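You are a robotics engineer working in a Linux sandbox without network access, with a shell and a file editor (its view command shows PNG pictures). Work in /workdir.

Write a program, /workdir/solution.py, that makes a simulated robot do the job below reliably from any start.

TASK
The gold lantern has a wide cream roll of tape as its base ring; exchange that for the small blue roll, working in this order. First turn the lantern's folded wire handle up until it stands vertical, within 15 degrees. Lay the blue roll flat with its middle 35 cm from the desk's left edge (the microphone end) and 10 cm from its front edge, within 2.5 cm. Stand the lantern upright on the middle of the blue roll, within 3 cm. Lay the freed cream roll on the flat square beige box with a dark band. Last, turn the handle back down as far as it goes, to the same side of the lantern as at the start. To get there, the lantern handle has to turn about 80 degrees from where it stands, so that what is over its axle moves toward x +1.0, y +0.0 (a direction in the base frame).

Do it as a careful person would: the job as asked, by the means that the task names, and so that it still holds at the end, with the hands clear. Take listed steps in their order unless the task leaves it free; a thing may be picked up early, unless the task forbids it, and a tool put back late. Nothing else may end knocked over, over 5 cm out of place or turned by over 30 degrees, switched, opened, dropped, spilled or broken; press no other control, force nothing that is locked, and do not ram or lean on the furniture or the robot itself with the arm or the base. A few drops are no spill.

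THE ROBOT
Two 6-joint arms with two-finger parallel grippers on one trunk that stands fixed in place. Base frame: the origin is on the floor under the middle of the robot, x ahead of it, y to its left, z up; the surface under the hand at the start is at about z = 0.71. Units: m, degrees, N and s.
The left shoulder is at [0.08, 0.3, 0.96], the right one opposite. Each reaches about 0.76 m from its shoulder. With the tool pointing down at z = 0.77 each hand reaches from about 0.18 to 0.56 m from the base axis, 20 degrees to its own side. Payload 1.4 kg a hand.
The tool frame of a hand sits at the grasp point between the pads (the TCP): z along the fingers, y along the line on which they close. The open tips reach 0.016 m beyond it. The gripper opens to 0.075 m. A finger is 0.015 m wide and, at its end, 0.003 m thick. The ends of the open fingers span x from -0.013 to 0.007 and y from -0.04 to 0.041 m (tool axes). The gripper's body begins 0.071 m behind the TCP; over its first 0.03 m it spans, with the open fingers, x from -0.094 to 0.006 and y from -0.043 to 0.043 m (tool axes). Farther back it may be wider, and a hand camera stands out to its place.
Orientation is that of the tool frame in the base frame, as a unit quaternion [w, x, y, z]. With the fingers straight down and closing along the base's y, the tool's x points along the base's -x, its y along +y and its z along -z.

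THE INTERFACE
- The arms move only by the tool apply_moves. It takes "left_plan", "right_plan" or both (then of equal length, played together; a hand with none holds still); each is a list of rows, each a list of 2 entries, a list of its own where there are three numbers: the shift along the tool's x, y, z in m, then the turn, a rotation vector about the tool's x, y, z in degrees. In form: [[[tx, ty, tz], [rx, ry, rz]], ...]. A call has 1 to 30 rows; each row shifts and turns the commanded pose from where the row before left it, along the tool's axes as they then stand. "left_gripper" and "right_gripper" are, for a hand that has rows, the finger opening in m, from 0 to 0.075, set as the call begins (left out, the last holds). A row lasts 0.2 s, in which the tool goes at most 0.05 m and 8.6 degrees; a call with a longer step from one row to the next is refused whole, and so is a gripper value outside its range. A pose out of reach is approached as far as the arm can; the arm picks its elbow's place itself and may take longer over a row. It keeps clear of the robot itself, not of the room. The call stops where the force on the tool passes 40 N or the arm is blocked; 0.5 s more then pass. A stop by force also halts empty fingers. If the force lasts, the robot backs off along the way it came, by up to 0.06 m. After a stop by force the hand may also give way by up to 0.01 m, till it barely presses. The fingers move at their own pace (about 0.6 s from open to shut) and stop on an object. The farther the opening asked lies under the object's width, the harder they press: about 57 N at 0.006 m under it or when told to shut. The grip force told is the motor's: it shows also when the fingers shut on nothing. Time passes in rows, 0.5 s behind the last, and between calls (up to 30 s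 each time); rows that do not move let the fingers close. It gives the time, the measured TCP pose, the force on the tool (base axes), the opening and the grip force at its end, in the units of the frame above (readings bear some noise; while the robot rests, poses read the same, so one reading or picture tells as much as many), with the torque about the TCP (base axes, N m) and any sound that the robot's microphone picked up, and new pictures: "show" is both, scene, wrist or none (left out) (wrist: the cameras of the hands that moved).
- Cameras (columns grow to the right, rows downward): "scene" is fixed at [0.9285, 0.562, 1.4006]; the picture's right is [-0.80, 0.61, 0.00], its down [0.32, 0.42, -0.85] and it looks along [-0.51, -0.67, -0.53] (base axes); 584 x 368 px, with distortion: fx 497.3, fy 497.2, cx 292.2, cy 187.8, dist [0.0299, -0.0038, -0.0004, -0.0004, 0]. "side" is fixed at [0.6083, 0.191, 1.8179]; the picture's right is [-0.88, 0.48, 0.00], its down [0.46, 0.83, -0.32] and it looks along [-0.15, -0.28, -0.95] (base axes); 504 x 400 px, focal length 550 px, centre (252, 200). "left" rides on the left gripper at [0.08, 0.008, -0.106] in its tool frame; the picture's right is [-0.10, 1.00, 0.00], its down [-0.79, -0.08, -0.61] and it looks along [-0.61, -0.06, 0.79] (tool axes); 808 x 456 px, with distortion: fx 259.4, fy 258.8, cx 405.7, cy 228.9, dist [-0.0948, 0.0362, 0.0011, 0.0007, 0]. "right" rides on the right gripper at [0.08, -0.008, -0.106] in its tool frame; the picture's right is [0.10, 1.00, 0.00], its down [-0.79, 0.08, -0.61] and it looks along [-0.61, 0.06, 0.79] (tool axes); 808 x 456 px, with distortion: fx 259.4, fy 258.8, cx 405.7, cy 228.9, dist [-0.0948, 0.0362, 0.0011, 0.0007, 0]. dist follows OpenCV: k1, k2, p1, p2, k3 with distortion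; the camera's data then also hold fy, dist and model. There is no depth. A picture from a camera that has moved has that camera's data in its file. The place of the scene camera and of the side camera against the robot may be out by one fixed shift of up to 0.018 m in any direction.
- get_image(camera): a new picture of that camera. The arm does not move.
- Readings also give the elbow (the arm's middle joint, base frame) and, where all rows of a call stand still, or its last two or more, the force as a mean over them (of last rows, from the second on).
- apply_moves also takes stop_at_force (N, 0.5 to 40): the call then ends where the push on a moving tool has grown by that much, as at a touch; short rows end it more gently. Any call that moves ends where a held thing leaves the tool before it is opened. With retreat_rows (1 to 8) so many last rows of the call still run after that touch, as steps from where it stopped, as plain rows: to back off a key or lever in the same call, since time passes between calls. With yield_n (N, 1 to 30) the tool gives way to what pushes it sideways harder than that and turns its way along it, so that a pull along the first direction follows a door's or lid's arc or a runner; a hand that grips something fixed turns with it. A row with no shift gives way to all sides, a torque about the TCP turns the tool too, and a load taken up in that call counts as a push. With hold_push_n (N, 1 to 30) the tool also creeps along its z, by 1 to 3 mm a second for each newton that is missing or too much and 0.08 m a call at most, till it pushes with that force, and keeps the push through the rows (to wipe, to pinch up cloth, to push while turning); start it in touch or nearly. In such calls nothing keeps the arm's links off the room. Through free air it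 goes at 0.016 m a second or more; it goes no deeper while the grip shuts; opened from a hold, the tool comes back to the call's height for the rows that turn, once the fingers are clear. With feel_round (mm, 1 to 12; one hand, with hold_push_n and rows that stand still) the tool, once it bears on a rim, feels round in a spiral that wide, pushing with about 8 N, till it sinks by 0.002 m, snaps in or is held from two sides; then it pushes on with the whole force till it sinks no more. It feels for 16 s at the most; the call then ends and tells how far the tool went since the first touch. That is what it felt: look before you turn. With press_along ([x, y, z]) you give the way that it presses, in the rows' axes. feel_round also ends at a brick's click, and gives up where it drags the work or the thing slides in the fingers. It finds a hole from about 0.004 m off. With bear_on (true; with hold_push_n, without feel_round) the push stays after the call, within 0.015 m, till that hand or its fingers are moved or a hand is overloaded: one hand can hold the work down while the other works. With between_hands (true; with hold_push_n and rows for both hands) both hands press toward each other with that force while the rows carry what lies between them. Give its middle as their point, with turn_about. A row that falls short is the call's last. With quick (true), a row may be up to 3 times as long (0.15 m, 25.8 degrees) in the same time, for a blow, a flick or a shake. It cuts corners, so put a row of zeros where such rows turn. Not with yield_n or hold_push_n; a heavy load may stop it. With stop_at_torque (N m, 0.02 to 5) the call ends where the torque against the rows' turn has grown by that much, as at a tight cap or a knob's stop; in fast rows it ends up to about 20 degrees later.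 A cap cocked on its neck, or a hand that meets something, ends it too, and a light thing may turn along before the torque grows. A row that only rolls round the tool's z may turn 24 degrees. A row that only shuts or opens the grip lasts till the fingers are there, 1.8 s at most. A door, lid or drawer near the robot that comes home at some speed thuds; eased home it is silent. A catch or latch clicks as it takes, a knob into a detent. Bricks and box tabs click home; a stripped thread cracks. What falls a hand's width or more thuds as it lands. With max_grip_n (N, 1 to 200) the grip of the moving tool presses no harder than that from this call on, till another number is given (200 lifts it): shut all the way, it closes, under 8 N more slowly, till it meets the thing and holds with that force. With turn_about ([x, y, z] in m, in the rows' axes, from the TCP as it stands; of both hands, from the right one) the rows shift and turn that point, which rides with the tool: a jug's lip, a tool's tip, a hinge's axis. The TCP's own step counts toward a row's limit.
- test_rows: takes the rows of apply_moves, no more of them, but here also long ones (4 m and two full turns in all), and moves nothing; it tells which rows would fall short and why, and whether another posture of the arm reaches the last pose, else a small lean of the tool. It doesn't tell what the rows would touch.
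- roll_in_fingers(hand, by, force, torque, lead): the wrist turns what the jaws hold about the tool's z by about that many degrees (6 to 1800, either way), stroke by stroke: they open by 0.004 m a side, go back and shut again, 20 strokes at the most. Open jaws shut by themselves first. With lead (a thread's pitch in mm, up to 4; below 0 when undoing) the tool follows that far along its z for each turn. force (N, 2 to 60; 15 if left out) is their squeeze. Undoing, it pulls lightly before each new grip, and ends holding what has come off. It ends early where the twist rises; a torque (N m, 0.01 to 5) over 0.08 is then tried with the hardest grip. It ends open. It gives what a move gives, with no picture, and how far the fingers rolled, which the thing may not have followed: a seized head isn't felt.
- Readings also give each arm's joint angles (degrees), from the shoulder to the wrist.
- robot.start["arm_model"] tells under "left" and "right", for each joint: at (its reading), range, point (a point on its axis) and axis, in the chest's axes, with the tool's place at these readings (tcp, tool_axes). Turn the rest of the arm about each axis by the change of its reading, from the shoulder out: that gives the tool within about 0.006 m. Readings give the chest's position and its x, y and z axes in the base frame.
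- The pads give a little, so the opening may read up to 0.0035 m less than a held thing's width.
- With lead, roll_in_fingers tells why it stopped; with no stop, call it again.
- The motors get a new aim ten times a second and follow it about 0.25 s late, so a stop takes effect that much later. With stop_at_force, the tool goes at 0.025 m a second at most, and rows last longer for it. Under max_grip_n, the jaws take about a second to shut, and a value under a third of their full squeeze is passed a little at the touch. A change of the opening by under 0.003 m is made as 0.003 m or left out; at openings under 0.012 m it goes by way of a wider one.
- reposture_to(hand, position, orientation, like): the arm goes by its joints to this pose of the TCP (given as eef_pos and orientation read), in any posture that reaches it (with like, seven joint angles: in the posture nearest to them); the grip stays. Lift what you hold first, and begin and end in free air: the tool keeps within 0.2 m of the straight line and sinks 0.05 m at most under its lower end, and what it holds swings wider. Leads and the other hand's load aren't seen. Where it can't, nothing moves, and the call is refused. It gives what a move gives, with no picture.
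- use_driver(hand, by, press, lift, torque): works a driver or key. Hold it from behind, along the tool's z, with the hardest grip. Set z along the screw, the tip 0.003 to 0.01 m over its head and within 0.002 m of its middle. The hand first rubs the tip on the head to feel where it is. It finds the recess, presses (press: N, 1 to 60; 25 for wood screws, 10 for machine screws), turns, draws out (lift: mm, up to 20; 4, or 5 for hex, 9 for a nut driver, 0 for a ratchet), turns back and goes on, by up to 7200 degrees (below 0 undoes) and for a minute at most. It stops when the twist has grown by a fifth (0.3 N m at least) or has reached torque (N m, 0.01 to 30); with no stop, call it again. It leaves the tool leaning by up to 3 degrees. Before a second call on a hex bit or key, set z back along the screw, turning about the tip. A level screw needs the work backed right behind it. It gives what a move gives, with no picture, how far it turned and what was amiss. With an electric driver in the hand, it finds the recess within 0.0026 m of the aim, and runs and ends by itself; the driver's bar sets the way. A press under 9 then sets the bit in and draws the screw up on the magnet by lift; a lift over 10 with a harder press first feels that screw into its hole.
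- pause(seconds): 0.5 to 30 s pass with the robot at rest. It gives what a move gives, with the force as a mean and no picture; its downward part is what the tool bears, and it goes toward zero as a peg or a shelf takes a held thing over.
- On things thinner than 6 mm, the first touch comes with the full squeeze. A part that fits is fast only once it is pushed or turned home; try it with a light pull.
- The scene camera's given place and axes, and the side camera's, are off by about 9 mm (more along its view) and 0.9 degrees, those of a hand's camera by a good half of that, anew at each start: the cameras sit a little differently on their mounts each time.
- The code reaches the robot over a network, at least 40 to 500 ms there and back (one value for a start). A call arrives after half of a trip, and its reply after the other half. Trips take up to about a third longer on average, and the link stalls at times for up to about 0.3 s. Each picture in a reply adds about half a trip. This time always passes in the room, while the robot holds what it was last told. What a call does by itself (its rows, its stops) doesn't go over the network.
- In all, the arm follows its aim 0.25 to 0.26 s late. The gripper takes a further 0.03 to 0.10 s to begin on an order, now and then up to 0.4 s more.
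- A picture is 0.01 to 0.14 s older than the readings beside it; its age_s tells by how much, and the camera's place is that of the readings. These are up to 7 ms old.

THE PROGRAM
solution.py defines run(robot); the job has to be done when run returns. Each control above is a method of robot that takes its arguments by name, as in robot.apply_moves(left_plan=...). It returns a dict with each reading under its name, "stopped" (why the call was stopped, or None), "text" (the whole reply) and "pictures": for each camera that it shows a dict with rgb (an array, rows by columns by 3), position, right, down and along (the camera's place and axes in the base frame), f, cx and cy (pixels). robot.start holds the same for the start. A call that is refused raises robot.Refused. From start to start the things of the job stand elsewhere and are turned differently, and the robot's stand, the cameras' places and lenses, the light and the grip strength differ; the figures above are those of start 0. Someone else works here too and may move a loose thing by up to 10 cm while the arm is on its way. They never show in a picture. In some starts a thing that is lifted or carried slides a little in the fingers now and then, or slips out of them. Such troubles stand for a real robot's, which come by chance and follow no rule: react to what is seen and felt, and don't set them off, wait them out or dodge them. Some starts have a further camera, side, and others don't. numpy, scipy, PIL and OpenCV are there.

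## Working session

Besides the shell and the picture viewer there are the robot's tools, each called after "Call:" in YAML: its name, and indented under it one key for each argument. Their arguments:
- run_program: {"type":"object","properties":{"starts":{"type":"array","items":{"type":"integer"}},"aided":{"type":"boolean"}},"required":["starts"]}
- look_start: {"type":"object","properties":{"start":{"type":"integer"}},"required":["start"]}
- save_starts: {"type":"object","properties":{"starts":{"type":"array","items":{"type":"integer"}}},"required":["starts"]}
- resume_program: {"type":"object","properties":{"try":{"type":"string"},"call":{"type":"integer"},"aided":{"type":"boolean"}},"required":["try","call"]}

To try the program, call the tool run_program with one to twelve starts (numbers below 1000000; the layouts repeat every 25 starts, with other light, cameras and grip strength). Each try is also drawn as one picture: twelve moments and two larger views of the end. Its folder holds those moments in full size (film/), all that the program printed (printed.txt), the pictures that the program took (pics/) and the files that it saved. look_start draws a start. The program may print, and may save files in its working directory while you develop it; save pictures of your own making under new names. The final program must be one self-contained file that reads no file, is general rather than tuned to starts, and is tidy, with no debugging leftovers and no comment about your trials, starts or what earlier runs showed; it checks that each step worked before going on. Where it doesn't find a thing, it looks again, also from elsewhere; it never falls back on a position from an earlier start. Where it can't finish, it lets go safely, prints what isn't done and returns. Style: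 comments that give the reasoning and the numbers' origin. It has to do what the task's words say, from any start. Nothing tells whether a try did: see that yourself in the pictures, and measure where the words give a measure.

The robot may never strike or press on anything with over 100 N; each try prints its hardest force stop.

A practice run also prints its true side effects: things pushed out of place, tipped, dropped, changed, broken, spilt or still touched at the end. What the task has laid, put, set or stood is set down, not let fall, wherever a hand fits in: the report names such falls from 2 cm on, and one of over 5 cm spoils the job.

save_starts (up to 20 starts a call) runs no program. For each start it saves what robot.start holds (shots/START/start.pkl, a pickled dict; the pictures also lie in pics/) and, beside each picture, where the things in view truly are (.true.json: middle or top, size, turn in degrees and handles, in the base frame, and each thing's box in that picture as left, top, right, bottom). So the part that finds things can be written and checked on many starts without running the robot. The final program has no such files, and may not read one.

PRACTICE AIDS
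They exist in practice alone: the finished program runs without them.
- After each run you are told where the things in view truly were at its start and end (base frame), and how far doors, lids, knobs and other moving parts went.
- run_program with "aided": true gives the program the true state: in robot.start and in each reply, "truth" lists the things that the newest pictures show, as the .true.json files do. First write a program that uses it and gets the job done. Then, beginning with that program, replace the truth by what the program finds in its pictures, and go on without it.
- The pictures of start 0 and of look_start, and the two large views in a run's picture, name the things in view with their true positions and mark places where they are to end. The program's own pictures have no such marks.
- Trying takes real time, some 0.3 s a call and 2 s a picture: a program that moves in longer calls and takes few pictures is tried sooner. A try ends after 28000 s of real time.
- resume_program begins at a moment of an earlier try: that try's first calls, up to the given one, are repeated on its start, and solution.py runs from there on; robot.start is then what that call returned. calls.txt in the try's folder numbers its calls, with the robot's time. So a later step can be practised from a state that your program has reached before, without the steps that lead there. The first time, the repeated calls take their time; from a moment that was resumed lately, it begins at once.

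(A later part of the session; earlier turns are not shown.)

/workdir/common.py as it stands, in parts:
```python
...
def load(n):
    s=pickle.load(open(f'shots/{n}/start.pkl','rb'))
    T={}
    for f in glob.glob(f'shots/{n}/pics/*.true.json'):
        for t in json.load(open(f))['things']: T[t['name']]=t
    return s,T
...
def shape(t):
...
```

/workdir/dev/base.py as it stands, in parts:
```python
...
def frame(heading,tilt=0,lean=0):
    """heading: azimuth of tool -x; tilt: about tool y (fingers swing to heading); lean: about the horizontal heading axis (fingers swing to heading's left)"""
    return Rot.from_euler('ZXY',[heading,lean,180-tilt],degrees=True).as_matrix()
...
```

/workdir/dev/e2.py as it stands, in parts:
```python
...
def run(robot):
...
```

View /workdir/pics/v.jpg

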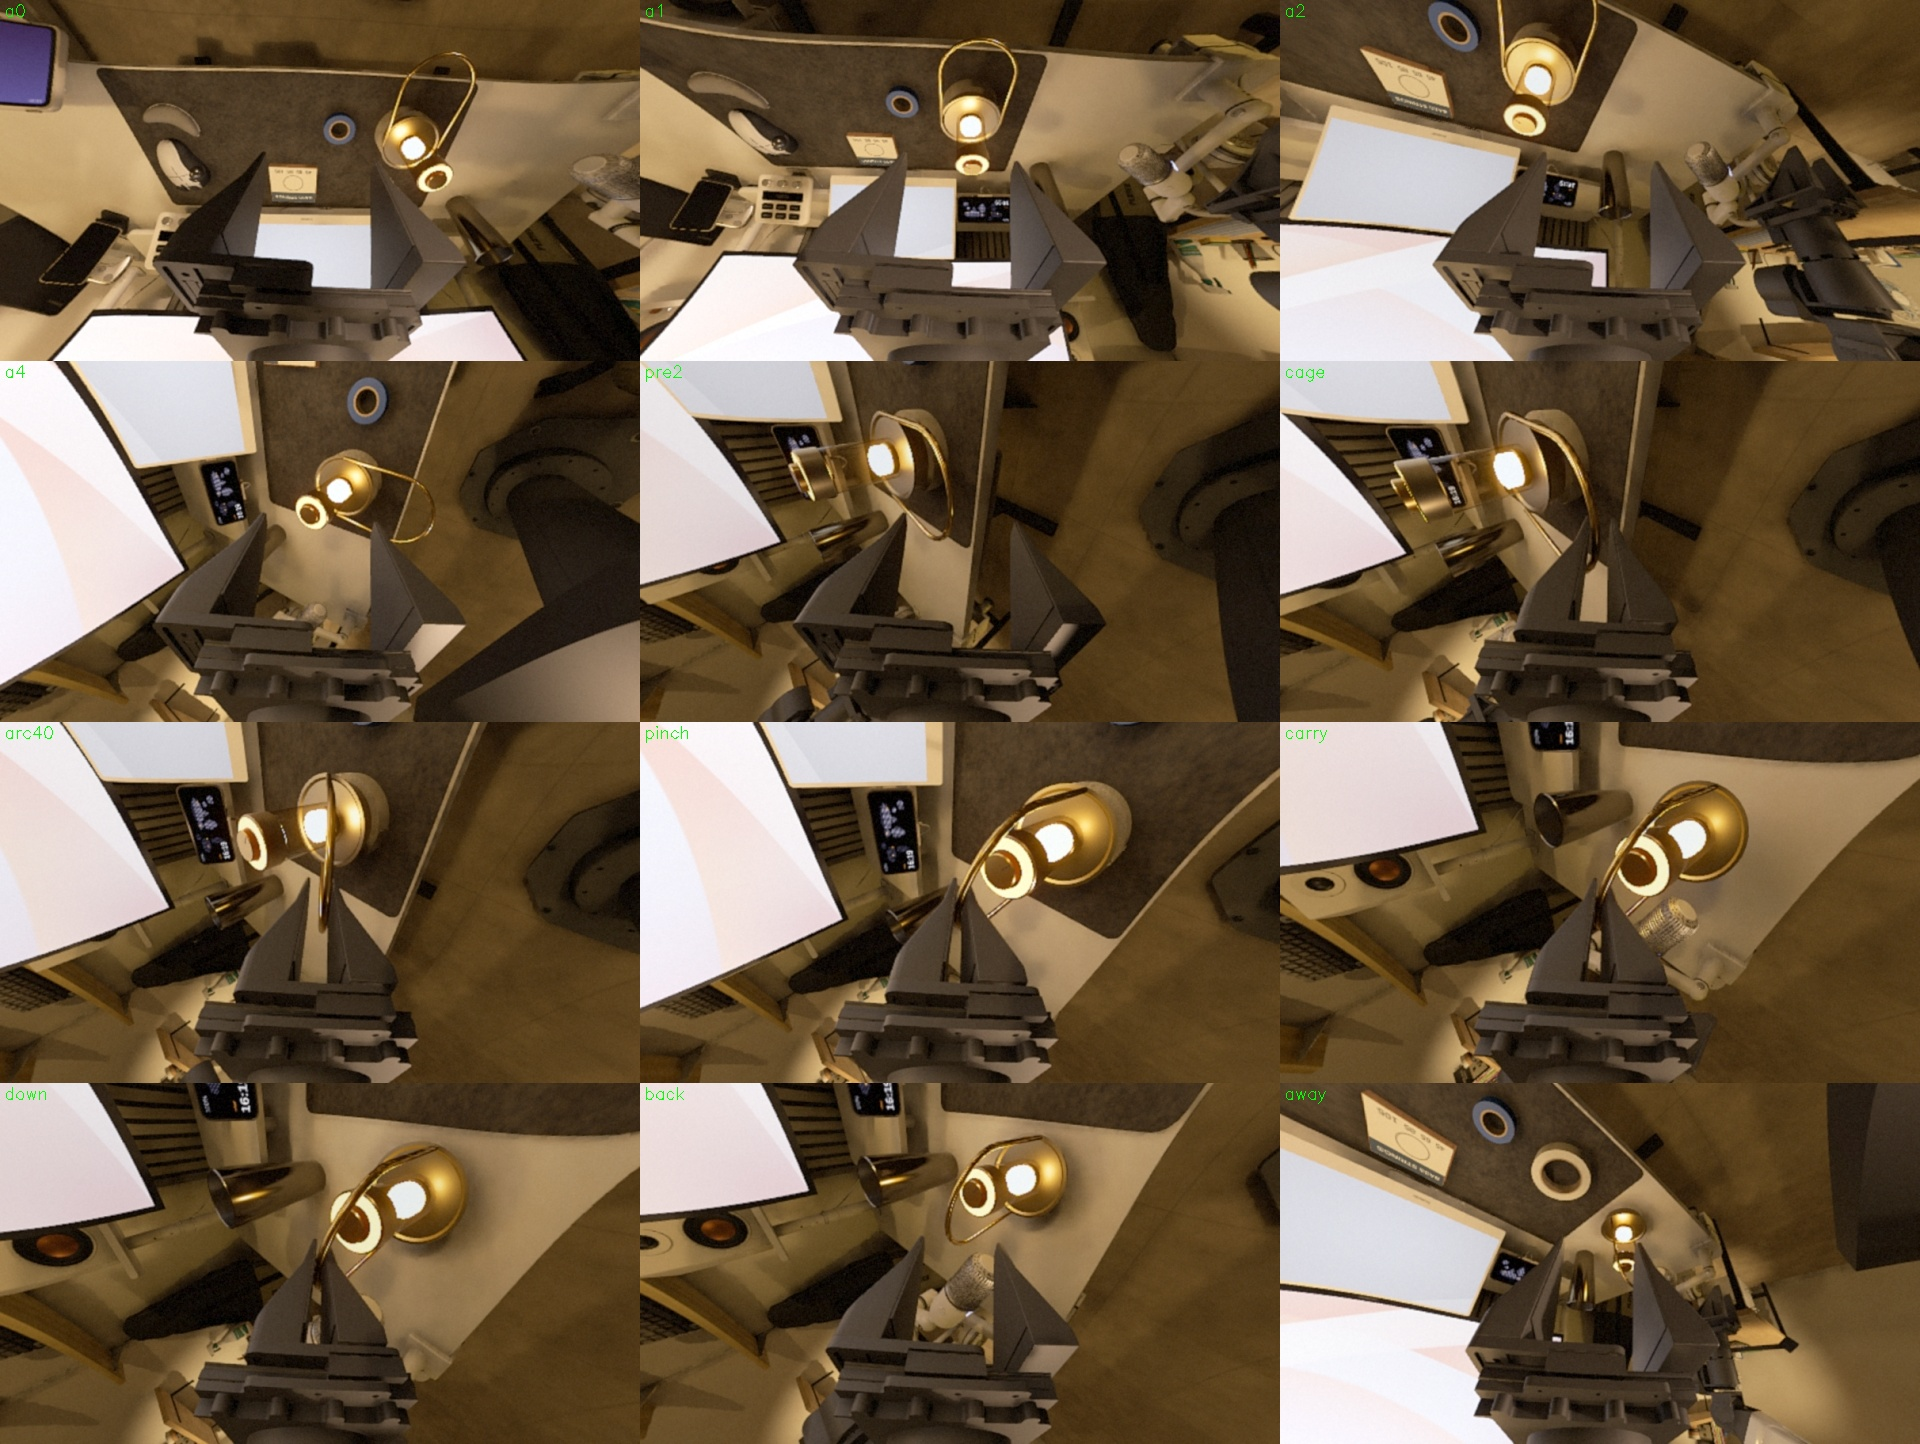

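```bash
mkdir -p /workdir/src; cd /workdir; cat > src/p1.py <<'E'
"""Swap the lantern's cream base ring for the blue roll.

The arms' readings are off by up to 7 degrees, so everything is measured with the hand
cameras.  The dark desk mat is the landmark: its outline tells in each picture where the
camera really is, and that in turn corrects a running model of the arm.

All places are in the mat's frame: origin on the desk top at the mat's front left corner,
x to the back, y to the left, z up.  Units are metres and degrees.
"""
import cv2
import numpy as np
from scipy.ndimage import gaussian_filter1d, maximum_filter1d
from scipy.spatial.transform import Rotation

# From the task.
DESK_HEIGHT = 0.71
GOAL_FROM_LEFT, GOAL_FROM_FRONT = 0.35, 0.10
HANDLE_STOP = 80.0
OPEN = 0.075

# Sizes of the things, as measured.
MAT_DEPTH, MAT_WIDTH, MAT_TOP = 0.342, 0.70, 0.003
BLUE_RADIUS, BLUE_CORE, BLUE_HEIGHT = 0.031, 0.019, 0.019
CREAM_RADIUS, CREAM_HOLE, CREAM_HEIGHT = 0.056, 0.038, 0.025
BOX_HALF, BOX_HEIGHT = 0.055, 0.014
# The lantern, with heights over its foot: a dish, the bulb on it, a glowing ring on top.
DISH_RADIUS, DISH_HEIGHT = 0.052, 0.031
BULB_RADIUS, BULB_LOW, BULB_HIGH = 0.017, 0.034, 0.052
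RING_RADIUS, RING_HEIGHT = 0.026, 0.134
AXLE_HEIGHT = 0.033
HANDLE_LENGTH, HANDLE_HALF, HANDLE_BEND, WIRE_RADIUS = 0.160, 0.054, 0.060, 0.003

# The arm, from robot.start["arm_model"].  Its joints are taken in the order azimuth,
# shoulder, elbow, wrist pitch, wrist yaw, roll.
SHOULDER, SHOULDER_OFFSET = np.array([0.06, 0.3, 0.96]), 0.02
UPPER_ARM, FOREARM, WRIST, ELBOW_BEND = 0.264, 0.2522, 0.0739, 13.75
HAND = np.array([0.0439, 0.0, 0.1664])
JOINT_LOW = np.array([-130.0, -88.0, 20.0, -88.0, -88.0, -118.0])
JOINT_HIGH = np.array([130.0, 118.0, 175.0, 88.0, 88.0, 118.0])

UP = np.array([0.0, 0.0, 1.0])


class Trouble(Exception):
    """A step could not be done."""


# ---------------------------------------------------------------- poses and kinematics
# A pose is a 4 x 4 matrix.  These functions also take whole stacks of poses or angles.

def pose(position=(0, 0, 0), rotation=np.eye(3)):
    position, rotation = np.asarray(position, float), np.asarray(rotation, float)
    result = np.zeros(np.broadcast_shapes(position.shape[:-1], rotation.shape[:-2]) + (4, 4))
    result[..., :3, :3], result[..., :3, 3], result[..., 3, 3] = rotation, position, 1
    return result


def vector(*parts):
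    return np.stack(np.broadcast_arrays(*parts), -1).astype(float)


def turn(axes, *angles):
    """Turns about the moving axes named, one after the other."""
    result = np.eye(3)
    for axis, angle in zip(axes, angles):
        i = "XYZ".index(axis)
        j, k = (i + 1) % 3, (i + 2) % 3
        cos, sin = np.cos(np.radians(angle)), np.sin(np.radians(angle))
        step = np.zeros(np.shape(angle) + (3, 3))
        step[..., i, i], step[..., j, j], step[..., k, k] = 1, cos, cos
        step[..., k, j], step[..., j, k] = sin, -sin
        result = result @ step
    return result


def spin(rotvec):
    rotvec = np.asarray(rotvec, float)
    matrices = Rotation.from_rotvec(rotvec.reshape(-1, 3), degrees=True).as_matrix()
    return matrices.reshape(rotvec.shape + (3,))


def twist(six):
    """The pose for a shift and a rotation vector."""
    return pose(six[..., :3], spin(six[..., 3:]))


def between(start, end):
    """The shift and rotation vector, in start's axes, that lead to end."""
    step = np.linalg.inv(start) @ end
    return np.r_[step[:3, 3], Rotation.from_matrix(step[:3, :3]).as_rotvec(degrees=True)]


def place(frame, points):
    """Points given in a frame, as seen from outside it."""
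    return points @ frame[..., :3, :3].swapaxes(-1, -2) + frame[..., None, :3, 3]


def facing(heading, tilt=0.0, lean=0.0):
    """A tool orientation.  From straight down, with the camera looking along the heading,
    tilt swings the fingers ahead and lean swings them to the left."""
    return turn("ZXY", heading, lean, 180.0 - np.asarray(tilt))


def forward(joints, side):
    """The tool's pose in the base frame, and the places of elbow, wrist and knuckle."""
    azimuth, shoulder, elbow, pitch, yaw, roll = np.moveaxis(joints, -1, 0)
    outward = turn("Z", azimuth)[..., 0]
    point = SHOULDER * [1, side, 1] + SHOULDER_OFFSET * outward
    points = []
    for length, angle in ((UPPER_ARM, shoulder), (FOREARM, shoulder + elbow - ELBOW_BEND),
                          (WRIST, shoulder + elbow + pitch)):
        angle = np.radians(angle)[..., None]
        point = point + length * (np.sin(angle) * outward + np.cos(angle) * UP)
        points.append(point)
    rotation = turn("ZYXZ", azimuth, shoulder + elbow + pitch, yaw, roll)
    return pose(point + rotation @ HAND, rotation), np.stack(points, -2)


def inverse(tool, side):
    """The joint angles for a tool pose.  Out of reach, the elbow comes out under its limit."""
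    rotation = tool[..., :3, :3]
    x, y, z = np.moveaxis(tool[..., :3, 3] - rotation @ HAND - SHOULDER * [1, side, 1], -1, 0)
    azimuth = np.arctan2(y, x)
    local = turn("Z", -np.degrees(azimuth)) @ rotation
    hand = np.arctan2(local[..., 0, 2], local[..., 2, 2]) % (2 * np.pi)
    yaw = -np.arcsin(np.clip(local[..., 1, 2], -1, 1))
    roll = np.arctan2(local[..., 1, 0], local[..., 1, 1])
    out, up = np.hypot(x, y) - SHOULDER_OFFSET - WRIST * np.sin(hand), z - WRIST * np.cos(hand)
    cosine = (out**2 + up**2 - UPPER_ARM**2 - FOREARM**2) / (2 * UPPER_ARM * FOREARM)
    bend = np.arccos(np.clip(cosine, -1, 1)) - np.maximum(cosine - 1, 0)
    shoulder = np.arctan2(out, up) - np.arctan2(FOREARM * np.sin(bend),
                                                UPPER_ARM + FOREARM * np.cos(bend))
    elbow = bend + np.radians(ELBOW_BEND)
    return np.degrees(vector(azimuth, shoulder, elbow, hand - shoulder - elbow, yaw, roll))


E
cat > dev/t1.py <<'E'
import sys;sys.path.insert(0,'/workdir');sys.path.insert(0,'/workdir/src')
from p1 import *
from common import load
import pickle
np.set_printoptions(precision=3,suppress=True,linewidth=170)
s,T=load(0)
print(s['arm_model']['right'])
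rng=np.random.default_rng(0);q=rng.uniform(JOINT_LOW*.5,JOINT_HIGH*.8,(5,6));q[:,2]=90;q[:,1]=30
print(abs(inverse(forward(q,-1)[0],-1)-q).max())
log=pickle.load(open('/workdir/runs/005_start0/log.pkl','rb'))
r=log[3][1];print({k:v for k,v in r.items() if k not in('pictures','truth')});print({k:(v if k!='rgb' else 0) for k,v in r['pictures']['right'].items()})
print({k:(v if k!='rgb' else 0) for k,v in s['pictures']['right'].items()},s['right_eef_pos'],s['right_orientation'])
E
python3 dev/t1.py
```

```text
{'at': [-0.36, 26.69, 0.0, 93.43, 59.86, 90.05, -0.32], 'range': [[-148.0, 173.0], [-88.0, 118.0], [0.0, 0.0], [2.0, 175.0], [-88.0, 88.0], [2.0, 178.0], [-118.0, 118.0]], 'point': [[0.06, -0.3, -0.0409], [0.08, -0.3001, 0.0], [0.08, -0.3001, 0.0], [0.1986, -0.3008, 0.2359], [0.4406, -0.3023, 0.1648], [0.4801, -0.3026, 0.0909], [0.4406, -0.3024, 0.0555]], 'axis': [[0.0, 0.0, 1.0], [0.0062, 1.0, 0.0], [0.0, 0.0, 0.0], [0.0062, 1.0, 0.0], [0.0062, 1.0, 0.0], [-1.0, 0.0062, -0.0004], [0.0004, -0.0008, -1.0]], 'slides': [False, False, False, False, False, False, False], 'tcp': [0.3967, -0.3025, -0.0755], 'tool_axes': [[-1.0, 0.0006, -0.0004], [0.0006, 1.0, -0.0008], [0.0004, -0.0008, -1.0]]}
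9.237055564881302e-14
{'stopped': None, 'text': "time_s: 3.5\nleft_eef_pos: [0.3979, 0.2996, 0.8858]\nleft_orientation: [0.003, 0.005, 1.0, 0.003]\nleft_wrist_force: [0.1, 0.2, 0.1]\nleft_ft_torque: [0.02, 0.01, -0.01]\nleft_finger_gap: 0.0749\nleft_grip_force: 0.1\nleft_joint angles: [0.3, 26.6, 0.0, 93.2, 59.9, 90.4, -0.3]\nleft_elbow: [0.198, 0.299, 1.1961]\nright_eef_pos: [0.3517, -0.149, 0.9983]\nright_orientation: [0.167, -0.002, 0.986, 0.001]\nright_wrist_force: [5.1, 3.2, 2.3]\nright_ft_torque: [0.0, 0.11, 0.04]\nright_finger_gap: 0.0749\nright_grip_force: 0.0\nright_joint angles: [28.4, 5.1, 0.0, 94.7, 63.2, 98.9, 26.9]\nright_elbow: [0.0981, -0.2789, 1.2229]\nright joints allow a turn about the tool's z of: [90.0, -150.0]\nchest position: [-0.0001, 0.0002, 0.9601]\nchest axes: [[1.0, 0.0, 0.0], [0.0, 1.0, 0.0], [0.0, 0.0, 1.0]]", 'time_s': 3.5, 'left_eef_pos': [0.3979, 0.2996, 0.8858], 'left_orientation': [0.003, 0.005, 1.0, 0.003], 'left_wrist_force': [0.1, 0.2, 0.1], 'left_ft_torque': [0.02, 0.01, -0.01], 'left_finger_gap': 0.0749, 'left_grip_force': 0.1, 'left_joint angles': [0.3, 26.6, 0.0, 93.2, 59.9, 90.4, -0.3], 'left_elbow': [0.198, 0.299, 1.1961], 'right_eef_pos': [0.3517, -0.149, 0.9983], 'right_orientation': [0.167, -0.002, 0.986, 0.001], 'right_wrist_force': [5.1, 3.2, 2.3], 'right_ft_torque': [0.0, 0.11, 0.04], 'right_finger_gap': 0.0749, 'right_grip_force': 0.0, 'right_joint angles': [28.4, 5.1, 0.0, 94.7, 63.2, 98.9, 26.9], 'right_elbow': [0.0981, -0.2789, 1.2229], "right joints allow a turn about the tool's z of": [90.0, -150.0], 'chest position': [-0.0001, 0.0002, 0.9601], 'chest axes': [[1.0, 0.0, 0.0], [0.0, 1.0, 0.0], [0.0, 0.0, 1.0]]}
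{'position': array([ 0.242, -0.158,  1.073]), 'right': array([-0.098,  0.995, -0.031]), 'down': array([0.543, 0.079, 0.836]), 'along': array([ 0.834,  0.065, -0.548]), 'f': 259.4, 'cx': 405.7, 'cy': 228.9, 'fy': 258.8, 'dist': array([-0.095,  0.036,  0.001,  0.001,  0.   ]), 'model': 'radial', 'age_s': 0.026, 'rgb': 0}
{'position': array([ 0.318, -0.31 ,  0.991]), 'right': array([-0.098,  0.995, -0.   ]), 'down': array([0.787, 0.078, 0.612]), 'along': array([ 0.609,  0.06 , -0.791]), 'f': 259.4, 'cx': 405.7, 'cy': 228.9, 'fy': 258.8, 'dist': array([-0.095,  0.036,  0.001,  0.001,  0.   ]), 'model': 'radial', 'age_s': 0.044, 'rgb': 0} [0.3967, -0.3026, 0.8846] [0.0, 0.0, 1.0, 0.0]
```

```bash
cd /workdir; cat > src/p2.py <<'E'
# ---------------------------------------------------------------- outlines
# An outline is an array of short pieces, each with two ends, that run with the brighter
# side on their left as the camera sees them.

def pieces(points):
    return np.stack([points[:-1], points[1:]], 1)


def line(start, end, step=0.012):
    count = max(1, round(np.linalg.norm(np.subtract(end, start)) / step))
    return pieces(np.linspace(start, end, count + 1))


def circle(radius, z, start=0, end=360):
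    angles = np.radians(np.linspace(start, end, round(abs(end - start) / 12) + 1))
    return pieces(vector(radius * np.cos(angles), radius * np.sin(angles), z))


def barrel(radius, low, high, eye):
    """An upright cylinder from above: the near half of its foot, the far half of its top."""
    near = np.degrees(np.arctan2(eye[1], eye[0]))
    return np.vstack([circle(radius, low, near - 90, near + 90),
                      circle(radius, high, near + 90, near + 270)])


def mat_outline():
    """The mat's sides, short of their round corners, and the desk's front edge beside it."""
    back, right, z, corner = MAT_DEPTH, -MAT_WIDTH, MAT_TOP / 2, 0.015
    return np.vstack([line([0, right + corner, z], [0, -corner, z]),
                      line([corner, 0, z], [back - corner, 0, z], 0.008),
                      line([back, -corner, z], [back, right + corner, z]),
                      line([back - corner, right, z], [corner, right, z]),
                      line([-0.001, 0.28, z], [-0.001, 0.01, z])])


def finger_outline():
    """Both open fingers as the hand's camera sees them, in tool axes (fitted to pictures)."""
    outer = [[.0067, .0602, -.0639], [.0094, .0582, -.0539], [.0077, .0584, -.0480],
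             [.0078, .0438, -.0134], [.0074, .0386, .0165]]
    tip = [[.0064, .0407, .0147], [.0063, .0380, .0149]]
    inner = [[-.0004, .0363, .0133], [-.0167, .0365, -.0045], [-.0441, .0384, -.0351]]
    finger = np.vstack([line(start, end, 0.0035) for part in (outer, tip, inner)
                        for start, end in zip(part, part[1:])])
    return np.vstack([finger[:, ::-1], finger * [1, -1, 1]])


# ---------------------------------------------------------------- pictures

def sample(image, pixels):
    """The image's values at these pixels; NaN outside it."""
    pixels = np.clip(pixels, -9, 9999).astype(np.float32)
    return cv2.remap(image, pixels[..., 0], pixels[..., 1], cv2.INTER_LINEAR,
                     borderMode=cv2.BORDER_CONSTANT, borderValue=np.nan)


def given_pose(data):
    """A camera's pose in the base frame, as the robot tells it."""
    axes = np.transpose([data["right"], data["down"], data["along"]])
    return pose(data["position"], Rotation.from_matrix(axes).as_matrix())


class Picture:
    """A picture and its camera's pose.  Its channels are logarithms, so that an edge is as
    strong in any light and under any colour cast; the offsets calm the grain in the dark."""

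    def __init__(self, data, camera):
        self.focal = np.array([data["f"], data.get("fy", data["f"])])
        self.centre = np.array([data["cx"], data["cy"]])
        self.distortion = data.get("dist", np.zeros(5))
        self.camera = camera
        rgb = cv2.GaussianBlur(data["rgb"].astype(np.float32), (0, 0), 0.8)
        self.light = np.log(rgb.mean(2) + 12)
        self.blue = np.log((rgb[..., 2] + 12) / (rgb[..., 0] + 12))

    def pixels(self, points, camera=None):
        camera = self.camera if camera is None else camera
        local = (points - camera[:3, 3]) @ camera[:3, :3]
        depth = np.maximum(local[..., 2], 1e-3)
        x, y = local[..., 0] / depth, local[..., 1] / depth
        k1, k2, p1, p2, _ = self.distortion
        square = np.minimum(x * x + y * y, 6)   # the lens model holds no farther out
        radial = 1 + k1 * square + k2 * square**2
        return self.centre + self.focal * vector(
            x * radial + 2 * p1 * x * y + p2 * (square + 2 * x * x),
            y * radial + p1 * (square + 2 * y * y) + 2 * p2 * x * y)

    def hide(self, points):
        """Blank what lies behind the hull of these points."""
        hull = cv2.convexHull(self.pixels(points).astype(np.int32))
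        for channel in (self.light, self.blue):
            cv2.fillConvexPoly(channel, hull, np.nan)

    def search(self, channel, outline, area, yaws=(0,), cell=0.002):
        """How well an outline fits, from -1 to 1, for each yaw and each place in an area
        (x from, x to, y from, y to).  Gives the scores and their (x, y, yaw)."""
        pad = int(np.linalg.norm(outline[..., :2], axis=-1).max() / cell) + 2
        xs, ys = (np.arange(low - pad * cell, high + pad * cell, cell)
                  for low, high in np.reshape(area, (2, 2)))
        scores = np.zeros((len(yaws), len(xs), len(ys)), np.float32)
        for z in np.unique(outline[:, 0, 2]):
            # The picture as seen from straight above, were all of it at this height.
            top = sample(channel, self.pixels(vector(xs[:, None], ys, z)))
            slope = np.nan_to_num(np.gradient(top))
            slope /= np.hypot(np.hypot(*slope), 0.06)
            slope = [cv2.GaussianBlur(part, (0, 0), 1.0) for part in slope]
            for score, yaw in zip(scores, yaws):
                level = outline[outline[:, 0, 2] == z] @ turn("Z", yaw).T
                left = np.cross(UP, level[:, 1] - level[:, 0])
                left /= np.linalg.norm(left, axis=1)[:, None] * len(outline)
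                cells = np.rint(level.mean(1)[:, :2] / cell).astype(int) + pad
                for part, weight in zip(slope, left.T):
                    kernel = np.zeros((2 * pad + 1, 2 * pad + 1), np.float32)
                    np.add.at(kernel, tuple(cells.T), weight)
                    score += cv2.filter2D(part, -1, kernel)
        places = vector(xs[pad:-pad, None], ys[pad:-pad], np.array(yaws)[:, None, None])
        return scores[:, pad:-pad, pad:-pad], places


def best_place(scores, places):
    return places.reshape(-1, 3)[scores.argmax()], scores.max()


def fit_edges(image, pixels, count, reach):
    """Pull an outline onto an image's edges.  pixels(x) draws it for `count` unknowns, each
    expected at 0 +- 1; edges are sought up to `reach` pixels away.  Gives the unknowns,
    their covariance, and how well each piece is borne out, from 0 to 1."""
    def across(x, reach):
        """The rise in brightness across each piece, and how the unknowns move the piece."""
        ends = pixels(x)
        along = ends[:, 1] - ends[:, 0]
        length = np.linalg.norm(along, axis=1)[:, None] + 1e-9
        left = along[:, ::-1] * [1, -1] / length
        offsets = left[:, None] * np.arange(-reach - 1, reach + 2)[:, None]
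        profile = np.mean([sample(image, (ends[:, 0] + share * along)[:, None] + offsets)
                           for share in (1 / 6, 3 / 6, 5 / 6)], 0)
        rise = np.maximum(np.nan_to_num(profile[:, 2:] - profile[:, :-2]), 0) * (length < 60)
        motion = [((pixels(x + 0.01 * unit) - ends).mean(1) * left).sum(1) / 0.01
                  for unit in np.eye(count)]
        return rise, np.transpose(motion)

    def trust(rise):
        return rise**2 / (rise**2 + 0.12**2)

    # First try many random guesses against blurred edges, and breed the best with less blur.
    random = np.random.default_rng(0)
    rise, motion = across(np.zeros(count), reach)
    seen = rise.max(1) > 0
    rise, motion = trust(rise[seen]), motion[seen]
    guesses = np.vstack([np.zeros(count), random.normal(size=(3000, count)) * 1.2])
    for blur in (6, 4, 3, 2, 1.5, 1, 0.7):
        wide = gaussian_filter1d(maximum_filter1d(rise, 2 * int(blur) + 1), blur / 2 + 0.3)
        wide[:, [0, -1]] = 0
        shifts = np.clip(np.rint(guesses @ motion.T) + reach, 0, 2 * reach).astype(int)
        scores = wide[np.arange(len(wide)), shifts].sum(1) - (guesses**2).sum(1) / 2
        guesses = guesses[np.argsort(-scores)[:30]]
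        stiffness = motion.T @ motion * count / (len(motion) + 1) / blur**2 + np.eye(count)
        spread = np.linalg.inv(np.linalg.cholesky(4 * stiffness))
        children = np.repeat(guesses, 40, 0) + random.normal(size=(1200, count)) @ spread
        guesses = np.vstack([guesses, children])
    x = guesses[0]

    # Then least squares on the nearest edge of each piece, with outliers weighed down.
    for near in (5, 4, 3, 3):
        rise, motion = across(x, near)
        offsets = np.arange(-near, near + 1)
        peak = np.clip((rise * np.exp(-0.5 * (offsets / (near - 1))**2)).argmax(1), 1, 2 * near - 1)
        before, top, after = (rise[np.arange(len(rise)), peak + i] for i in (-1, 0, 1))
        curve = np.minimum(before - 2 * top + after, -1e-6)
        wanted = offsets[peak] + np.clip((before - after) / curve / 2, -1, 1)
        quality = trust(top) * (top >= np.maximum(before, after))
        step = np.zeros(count)
        for scale in (3, 2, 1.5, 1, 1, 1):
            support = quality / (1 + ((wanted - motion @ step) / scale)**2)**2
            stiffness = motion.T @ (motion * support[:, None]) + np.eye(count)
            step = np.linalg.solve(stiffness, motion.T @ (support * wanted) - x)
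        x = x + step
    return x, np.linalg.inv(stiffness), support


def find_mat(pictures):
    """The mat's corner (x, y, yaw) in the base frame, roughly, from the fixed cameras."""
    middle = np.array([MAT_DEPTH / 2, -MAT_WIDTH / 2, 0])
    total = 0
    for name in pictures.keys() - {"left", "right"}:
        picture = Picture(pictures[name], pose(-DESK_HEIGHT * UP) @ given_pose(pictures[name]))
        scores, places = picture.search(picture.light, mat_outline() - middle,
                                        (0.2, 1.1, -0.8, 0.6), np.arange(-80, 81, 2), 0.006)
        # These cameras disagree by up to 3 cm on the desk.
        total = total + scores / 4 + maximum_filter1d(maximum_filter1d(scores, 9, 1), 9, 2)
    (x, y, yaw), _ = best_place(total, places)
    return np.r_[([x, y, 0] - turn("Z", yaw) @ middle)[:2], yaw]


E
cat > dev/t2.py <<'E'
import sys,os,time;sys.path.insert(0,'/workdir')
exec(open('src/p1.py').read()+open('src/p2.py').read())
from common import load
np.set_printoptions(precision=3,suppress=True,linewidth=170)
for n in sorted(map(int,os.listdir('shots'))):
    s,T=load(n);m=T['felt desk mat'];yaw=m['yaw']+90
    tr=np.r_[(np.r_[m['centre'][:2],0]-turn('Z',yaw)@[.171,-.35,0])[:2],yaw]
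    t=time.time();a=find_mat(s['pictures'])-tr;t=time.time()-t
    b=find_mat({'scene':s['pictures']['scene']})-tr
    print(n,a,b,round(t,1),'BAD' if max(abs(a[:2]).max(),abs(b[:2]).max())>.04 else '')
E
python3 dev/t2.py
```

```text
0 [-0.021 -0.014  0.   ] [-0.003 -0.02   0.   ] 5.7 
1 [-0.015  0.004  0.   ] [ 0.231 -0.459  4.   ] 5.9 BAD
2 [0.023 0.004 0.   ] [-0.013 -0.026  2.   ] 6.2 
3 [ 0.013 -0.008  0.   ] [-0.011  0.004  0.   ] 6.1 
4 [0.009 0.016 0.   ] [0.021 0.022 0.   ] 6.0 
5 [0.007 0.012 0.   ] [0.535 0.678 2.   ] 5.9 BAD
6 [-0.009  0.006  0.   ] [-0.009  0.     0.   ] 6.7 
7 [0.031 0.01  0.   ] [ 0.031 -0.183  4.   ] 6.6 BADTraceback (most recent call last):
  File "/workdir/dev/t2.py", line 6, in <module>
    s,T=load(n);m=T['felt desk mat'];yaw=m['yaw']+90
                  ~^^^^^^^^^^^^^^^^^
KeyError: 'felt desk mat'
```

```bash
cd /workdir; cat > dev/t3.py <<'E'
import sys,pickle;sys.path.insert(0,'/workdir')
exec(open('src/p1.py').read())
np.set_printoptions(precision=2,suppress=True,linewidth=170)
def rd(r,h): q=r[h+'_orientation'];return pose(r[h+'_eef_pos'],Rotation.from_quat(q[1:]+q[:1]).as_matrix())
def lever(q,side):
    z=lambda q:forward(q,side)[0][...,2,3]
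    return (z(q)-z(q+np.eye(6)*.1))/np.radians(.1)
for run in['005_start0','006_start10','006_start17','006_start22']:
  log=pickle.load(open(f'runs/{run}/log.pkl','rb'))
  for h,side in(('right',-1),('left',1)):
    s=log[0][1];cmd=pose([round(s[h+'_eef_pos'][0],1),.3*side,.89],facing(0));D=[]
    for t,r in log:
        a=r.get('args',{}).get(h+'_plan')
        if not a: continue
        for row in a: cmd=cmd@twist(np.r_[row[0],row[1]])
        q=inverse(rd(r,h),side);e=q-inverse(cmd,side)
        if 'short' in r['text'] or abs(e).max()>7: 
            print('   re',t,e,[l for l in r['text'].split('\n') if 'short' in l][:1]);cmd=forward(q-[0,0,1.5,-1,0,0],side)[0];continue
        if t[0]!='s' and run[2]=='5' or (t[0] in 'al' and run[2]=='6'):
            if h=='right' and run in('005_start0','006_start17'): print(f'{t:6}',q.round(),e,lever(q,side))
E
python3 dev/t3.py
```

```text
   re a0 [ 0.85 -2.19  6.98 -4.45  0.69 -0.18] ['right hand out of reach, approached as far as the arm can: row 4 (row 4: joint 4 at its end (1 is at the shoulder); short by 0.012 m and 0.0 degrees)']
   re a12 [ 0.33 -0.57  7.18 -5.39 -0.47 -3.35] ['right hand out of reach, approached as far as the arm can: row 9 (row 9: joint 4 at its end (1 is at the shoulder); short by 0.011 m and 3.0 degrees)']
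   re s2 [-0.36 -1.41  2.49 -1.84 -0.15  0.44] ['right hand out of reach, approached as far as the arm can: row 1 (row 1: joint 4 at its end (1 is at the shoulder); short by 0.005 m and 0.0 degrees)']
   re show [-24.56 -29.05  53.2  -25.2   -0.15 -28.  ] ['right hand out of reach, approached as far as the arm can: row 2 (row 2: joint 4 at its end (1 is at the shoulder); short by 0.038 m and 1.0 degrees)']
   re show2 [-25.67 -18.62  34.15 -16.59  -0.09  44.99] ['right hand out of reach, approached as far as the arm can: row 3 (row 3: joint 4 at its end (1 is at the shoulder); short by 0.008 m and 3.0 degrees)']
   re lup [ 0.38 -3.66  9.31 -7.59  0.35  0.38] ['left hand out of reach, approached as far as the arm can: row 4 (row 4: joint 4 at its end (1 is at the shoulder); short by 0.014 m and 0.0 degrees)']
   re l2 [-1.48 -2.73  5.02 -3.03 -0.24  0.45] ['left hand out of reach, approached as far as the arm can: row 5 (row 5: joint 4 at its end (1 is at the shoulder); short by 0.009 m and 2.0 degrees)']
   re lpark [ -7.95  12.45 -11.18  -5.59  -0.28 -13.79] ['left hand out of reach, approached as far as the arm can: row 2 (row 2: joint 4 at its end (1 is at the shoulder); short by 0.023 m and 2.0 degrees)']
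   re a0 [-0.43 -2.27  8.17 -4.87 -1.03 -0.65] ['right hand out of reach, approached as far as the arm can: row 4 (row 4: joint 4 at its end (1 is at the shoulder); short by 0.011 m and 0.0 degrees)']
a1     [29.  6. 86. 75.  7. 28.] [ 0.23  0.91  0.35 -0.49 -0.01 -0.06] [ 0.    0.29  0.26  0.02 -0.    0.  ]
a2     [35. 37. 48. 84.  3. 16.] [-0.35 -0.25  0.7  -0.43  0.49 -0.02] [0.   0.4  0.24 0.   0.   0.  ]
a3     [42. 50. 28. 83. -3. -7.] [-0.26 -0.41  0.85  0.39  0.49  0.32] [ 0.    0.47  0.26  0.04  0.   -0.  ]
a4     [ 50.  34.  72.  49.  25. -45.] [-0.2   1.16  0.07 -0.46 -0.35  0.36] [ 0.    0.46  0.31  0.06 -0.09  0.02]
a5     [ 27.   1. 105.  46.  14. -66.] [-0.03  0.64  0.22 -1.06  0.66  0.25] [ 0.    0.35  0.34  0.09 -0.07  0.02]
a6     [ 48. -13. 128.  43.  21. -47.] [-0.37  0.68 -0.36 -0.71 -0.38 -0.57] [ 0.    0.24  0.3   0.05 -0.08  0.02]
a7     [ -2.  -3. 114.  55. -14. -45.] [ 0.25 -0.17  0.74 -0.74  0.81  0.34] [0.   0.27 0.28 0.03 0.01 0.  ]
a8     [-22.  34.  77.  61.   5.  37.] [ 0.15 -0.79  1.12 -0.8  -0.08 -0.17] [ 0.    0.4   0.25 -0.    0.01 -0.  ]
a9     [-5. 31. 98. 32. -1. -4.] [-0.32  0.45 -0.18 -0.2   0.48  0.06] [ 0.    0.4   0.27  0.04 -0.    0.  ]
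a10    [ -7.  30. 105.  45.  -0.  -8.] [ 0.27  0.35  0.14 -0.4   0.1   0.35] [ 0.    0.3   0.17 -0.04 -0.01 -0.  ]
a11    [  5.  30.  97.  53.   0. -54.] [-0.24  0.26  0.21 -0.61  0.08  0.5 ] [ 0.    0.34  0.21 -0.02 -0.04  0.  ]
   re a12 [ 0.82 -1.01  6.27 -4.84  0.2  -3.02] ['right hand out of reach, approached as far as the arm can: row 9 (row 9: joint 4 at its end (1 is at the shoulder); short by 0.012 m and 3.0 degrees)']
   re show [-29.4  -29.61  54.11 -25.87   0.43 -33.06] ['right hand out of reach, approached as far as the arm can: row 1 (row 1: joint 4 at its end (1 is at the shoulder); short by 0.037 m and 1.0 degrees)']
   re show2 [-29.74 -19.24  35.61 -16.78  -0.33  39.98] ['right hand out of reach, approached as far as the arm can: row 3 (row 3: joint 4 at its end (1 is at the shoulder); short by 0.009 m and 3.0 degrees)']
   re lup [ 0.76 -2.91  8.81 -6.25  0.46  0.53] ['left hand out of reach, approached as far as the arm can: row 4 (row 4: joint 4 at its end (1 is at the shoulder); short by 0.015 m and 0.0 degrees)']
   re l2 [-1.84 -2.82  5.28 -3.1  -0.32  0.17] ['left hand out of reach, approached as far as the arm can: row 5 (row 5: joint 4 at its end (1 is at the shoulder); short by 0.009 m and 2.0 degrees)']
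   re lpark [ -6.17   8.5   -6.6   -5.09  -0.56 -10.74] ['left hand out of reach, approached as far as the arm can: row 3 (row 3: joint 4 at its end (1 is at the shoulder); short by 0.031 m and 3.0 degrees)']
   re a0 [  1.    -7.52  18.52 -11.43   0.76   1.23] ['right hand out of reach, approached as far as the arm can: row 4 (row 4: joint 4 at its end (1 is at the shoulder); short by 0.027 m and 0.0 degrees)']
   re a12 [  1.16  -3.86  15.87 -11.76  -0.41  -9.47] ['right hand out of reach, approached as far as the arm can: row 8 (row 8: joint 4 at its end (1 is at the shoulder); short by 0.011 m and 3.0 degrees)']
   re show [-33.56 -22.77  48.36 -26.28   0.06 -43.19] ['right hand out of reach, approached as far as the arm can: row 1 (row 1: joint 4 at its end (1 is at the shoulder); short by 0.02 m and 1.0 degrees)']
   re show2 [-22.82 -15.83  31.84 -16.71   0.01  24.25] ['right hand out of reach, approached as far as the arm can: row 6 (row 6: joint 4 at its end (1 is at the shoulder); short by 0.022 m and 7.0 degrees)']
   re lup [ 0.15 -2.87  9.   -6.36  0.46  0.49] ['left hand out of reach, approached as far as the arm can: row 4 (row 4: joint 4 at its end (1 is at the shoulder); short by 0.016 m and 0.0 degrees)']
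   re l2 [ -4.96 -11.52  19.97 -11.7   -0.57   1.16] ['left hand out of reach, approached as far as the arm can: row 5 (row 5: joint 4 at its end (1 is at the shoulder); short by 0.036 m and 7.0 degrees)']
   re lpark [-13.45  10.27  -9.68  -4.83  -0.33 -15.85] ['left hand out of reach, approached as far as the arm can: row 3 (row 3: joint 4 at its end (1 is at the shoulder); short by 0.024 m and 2.0 degrees)']
```

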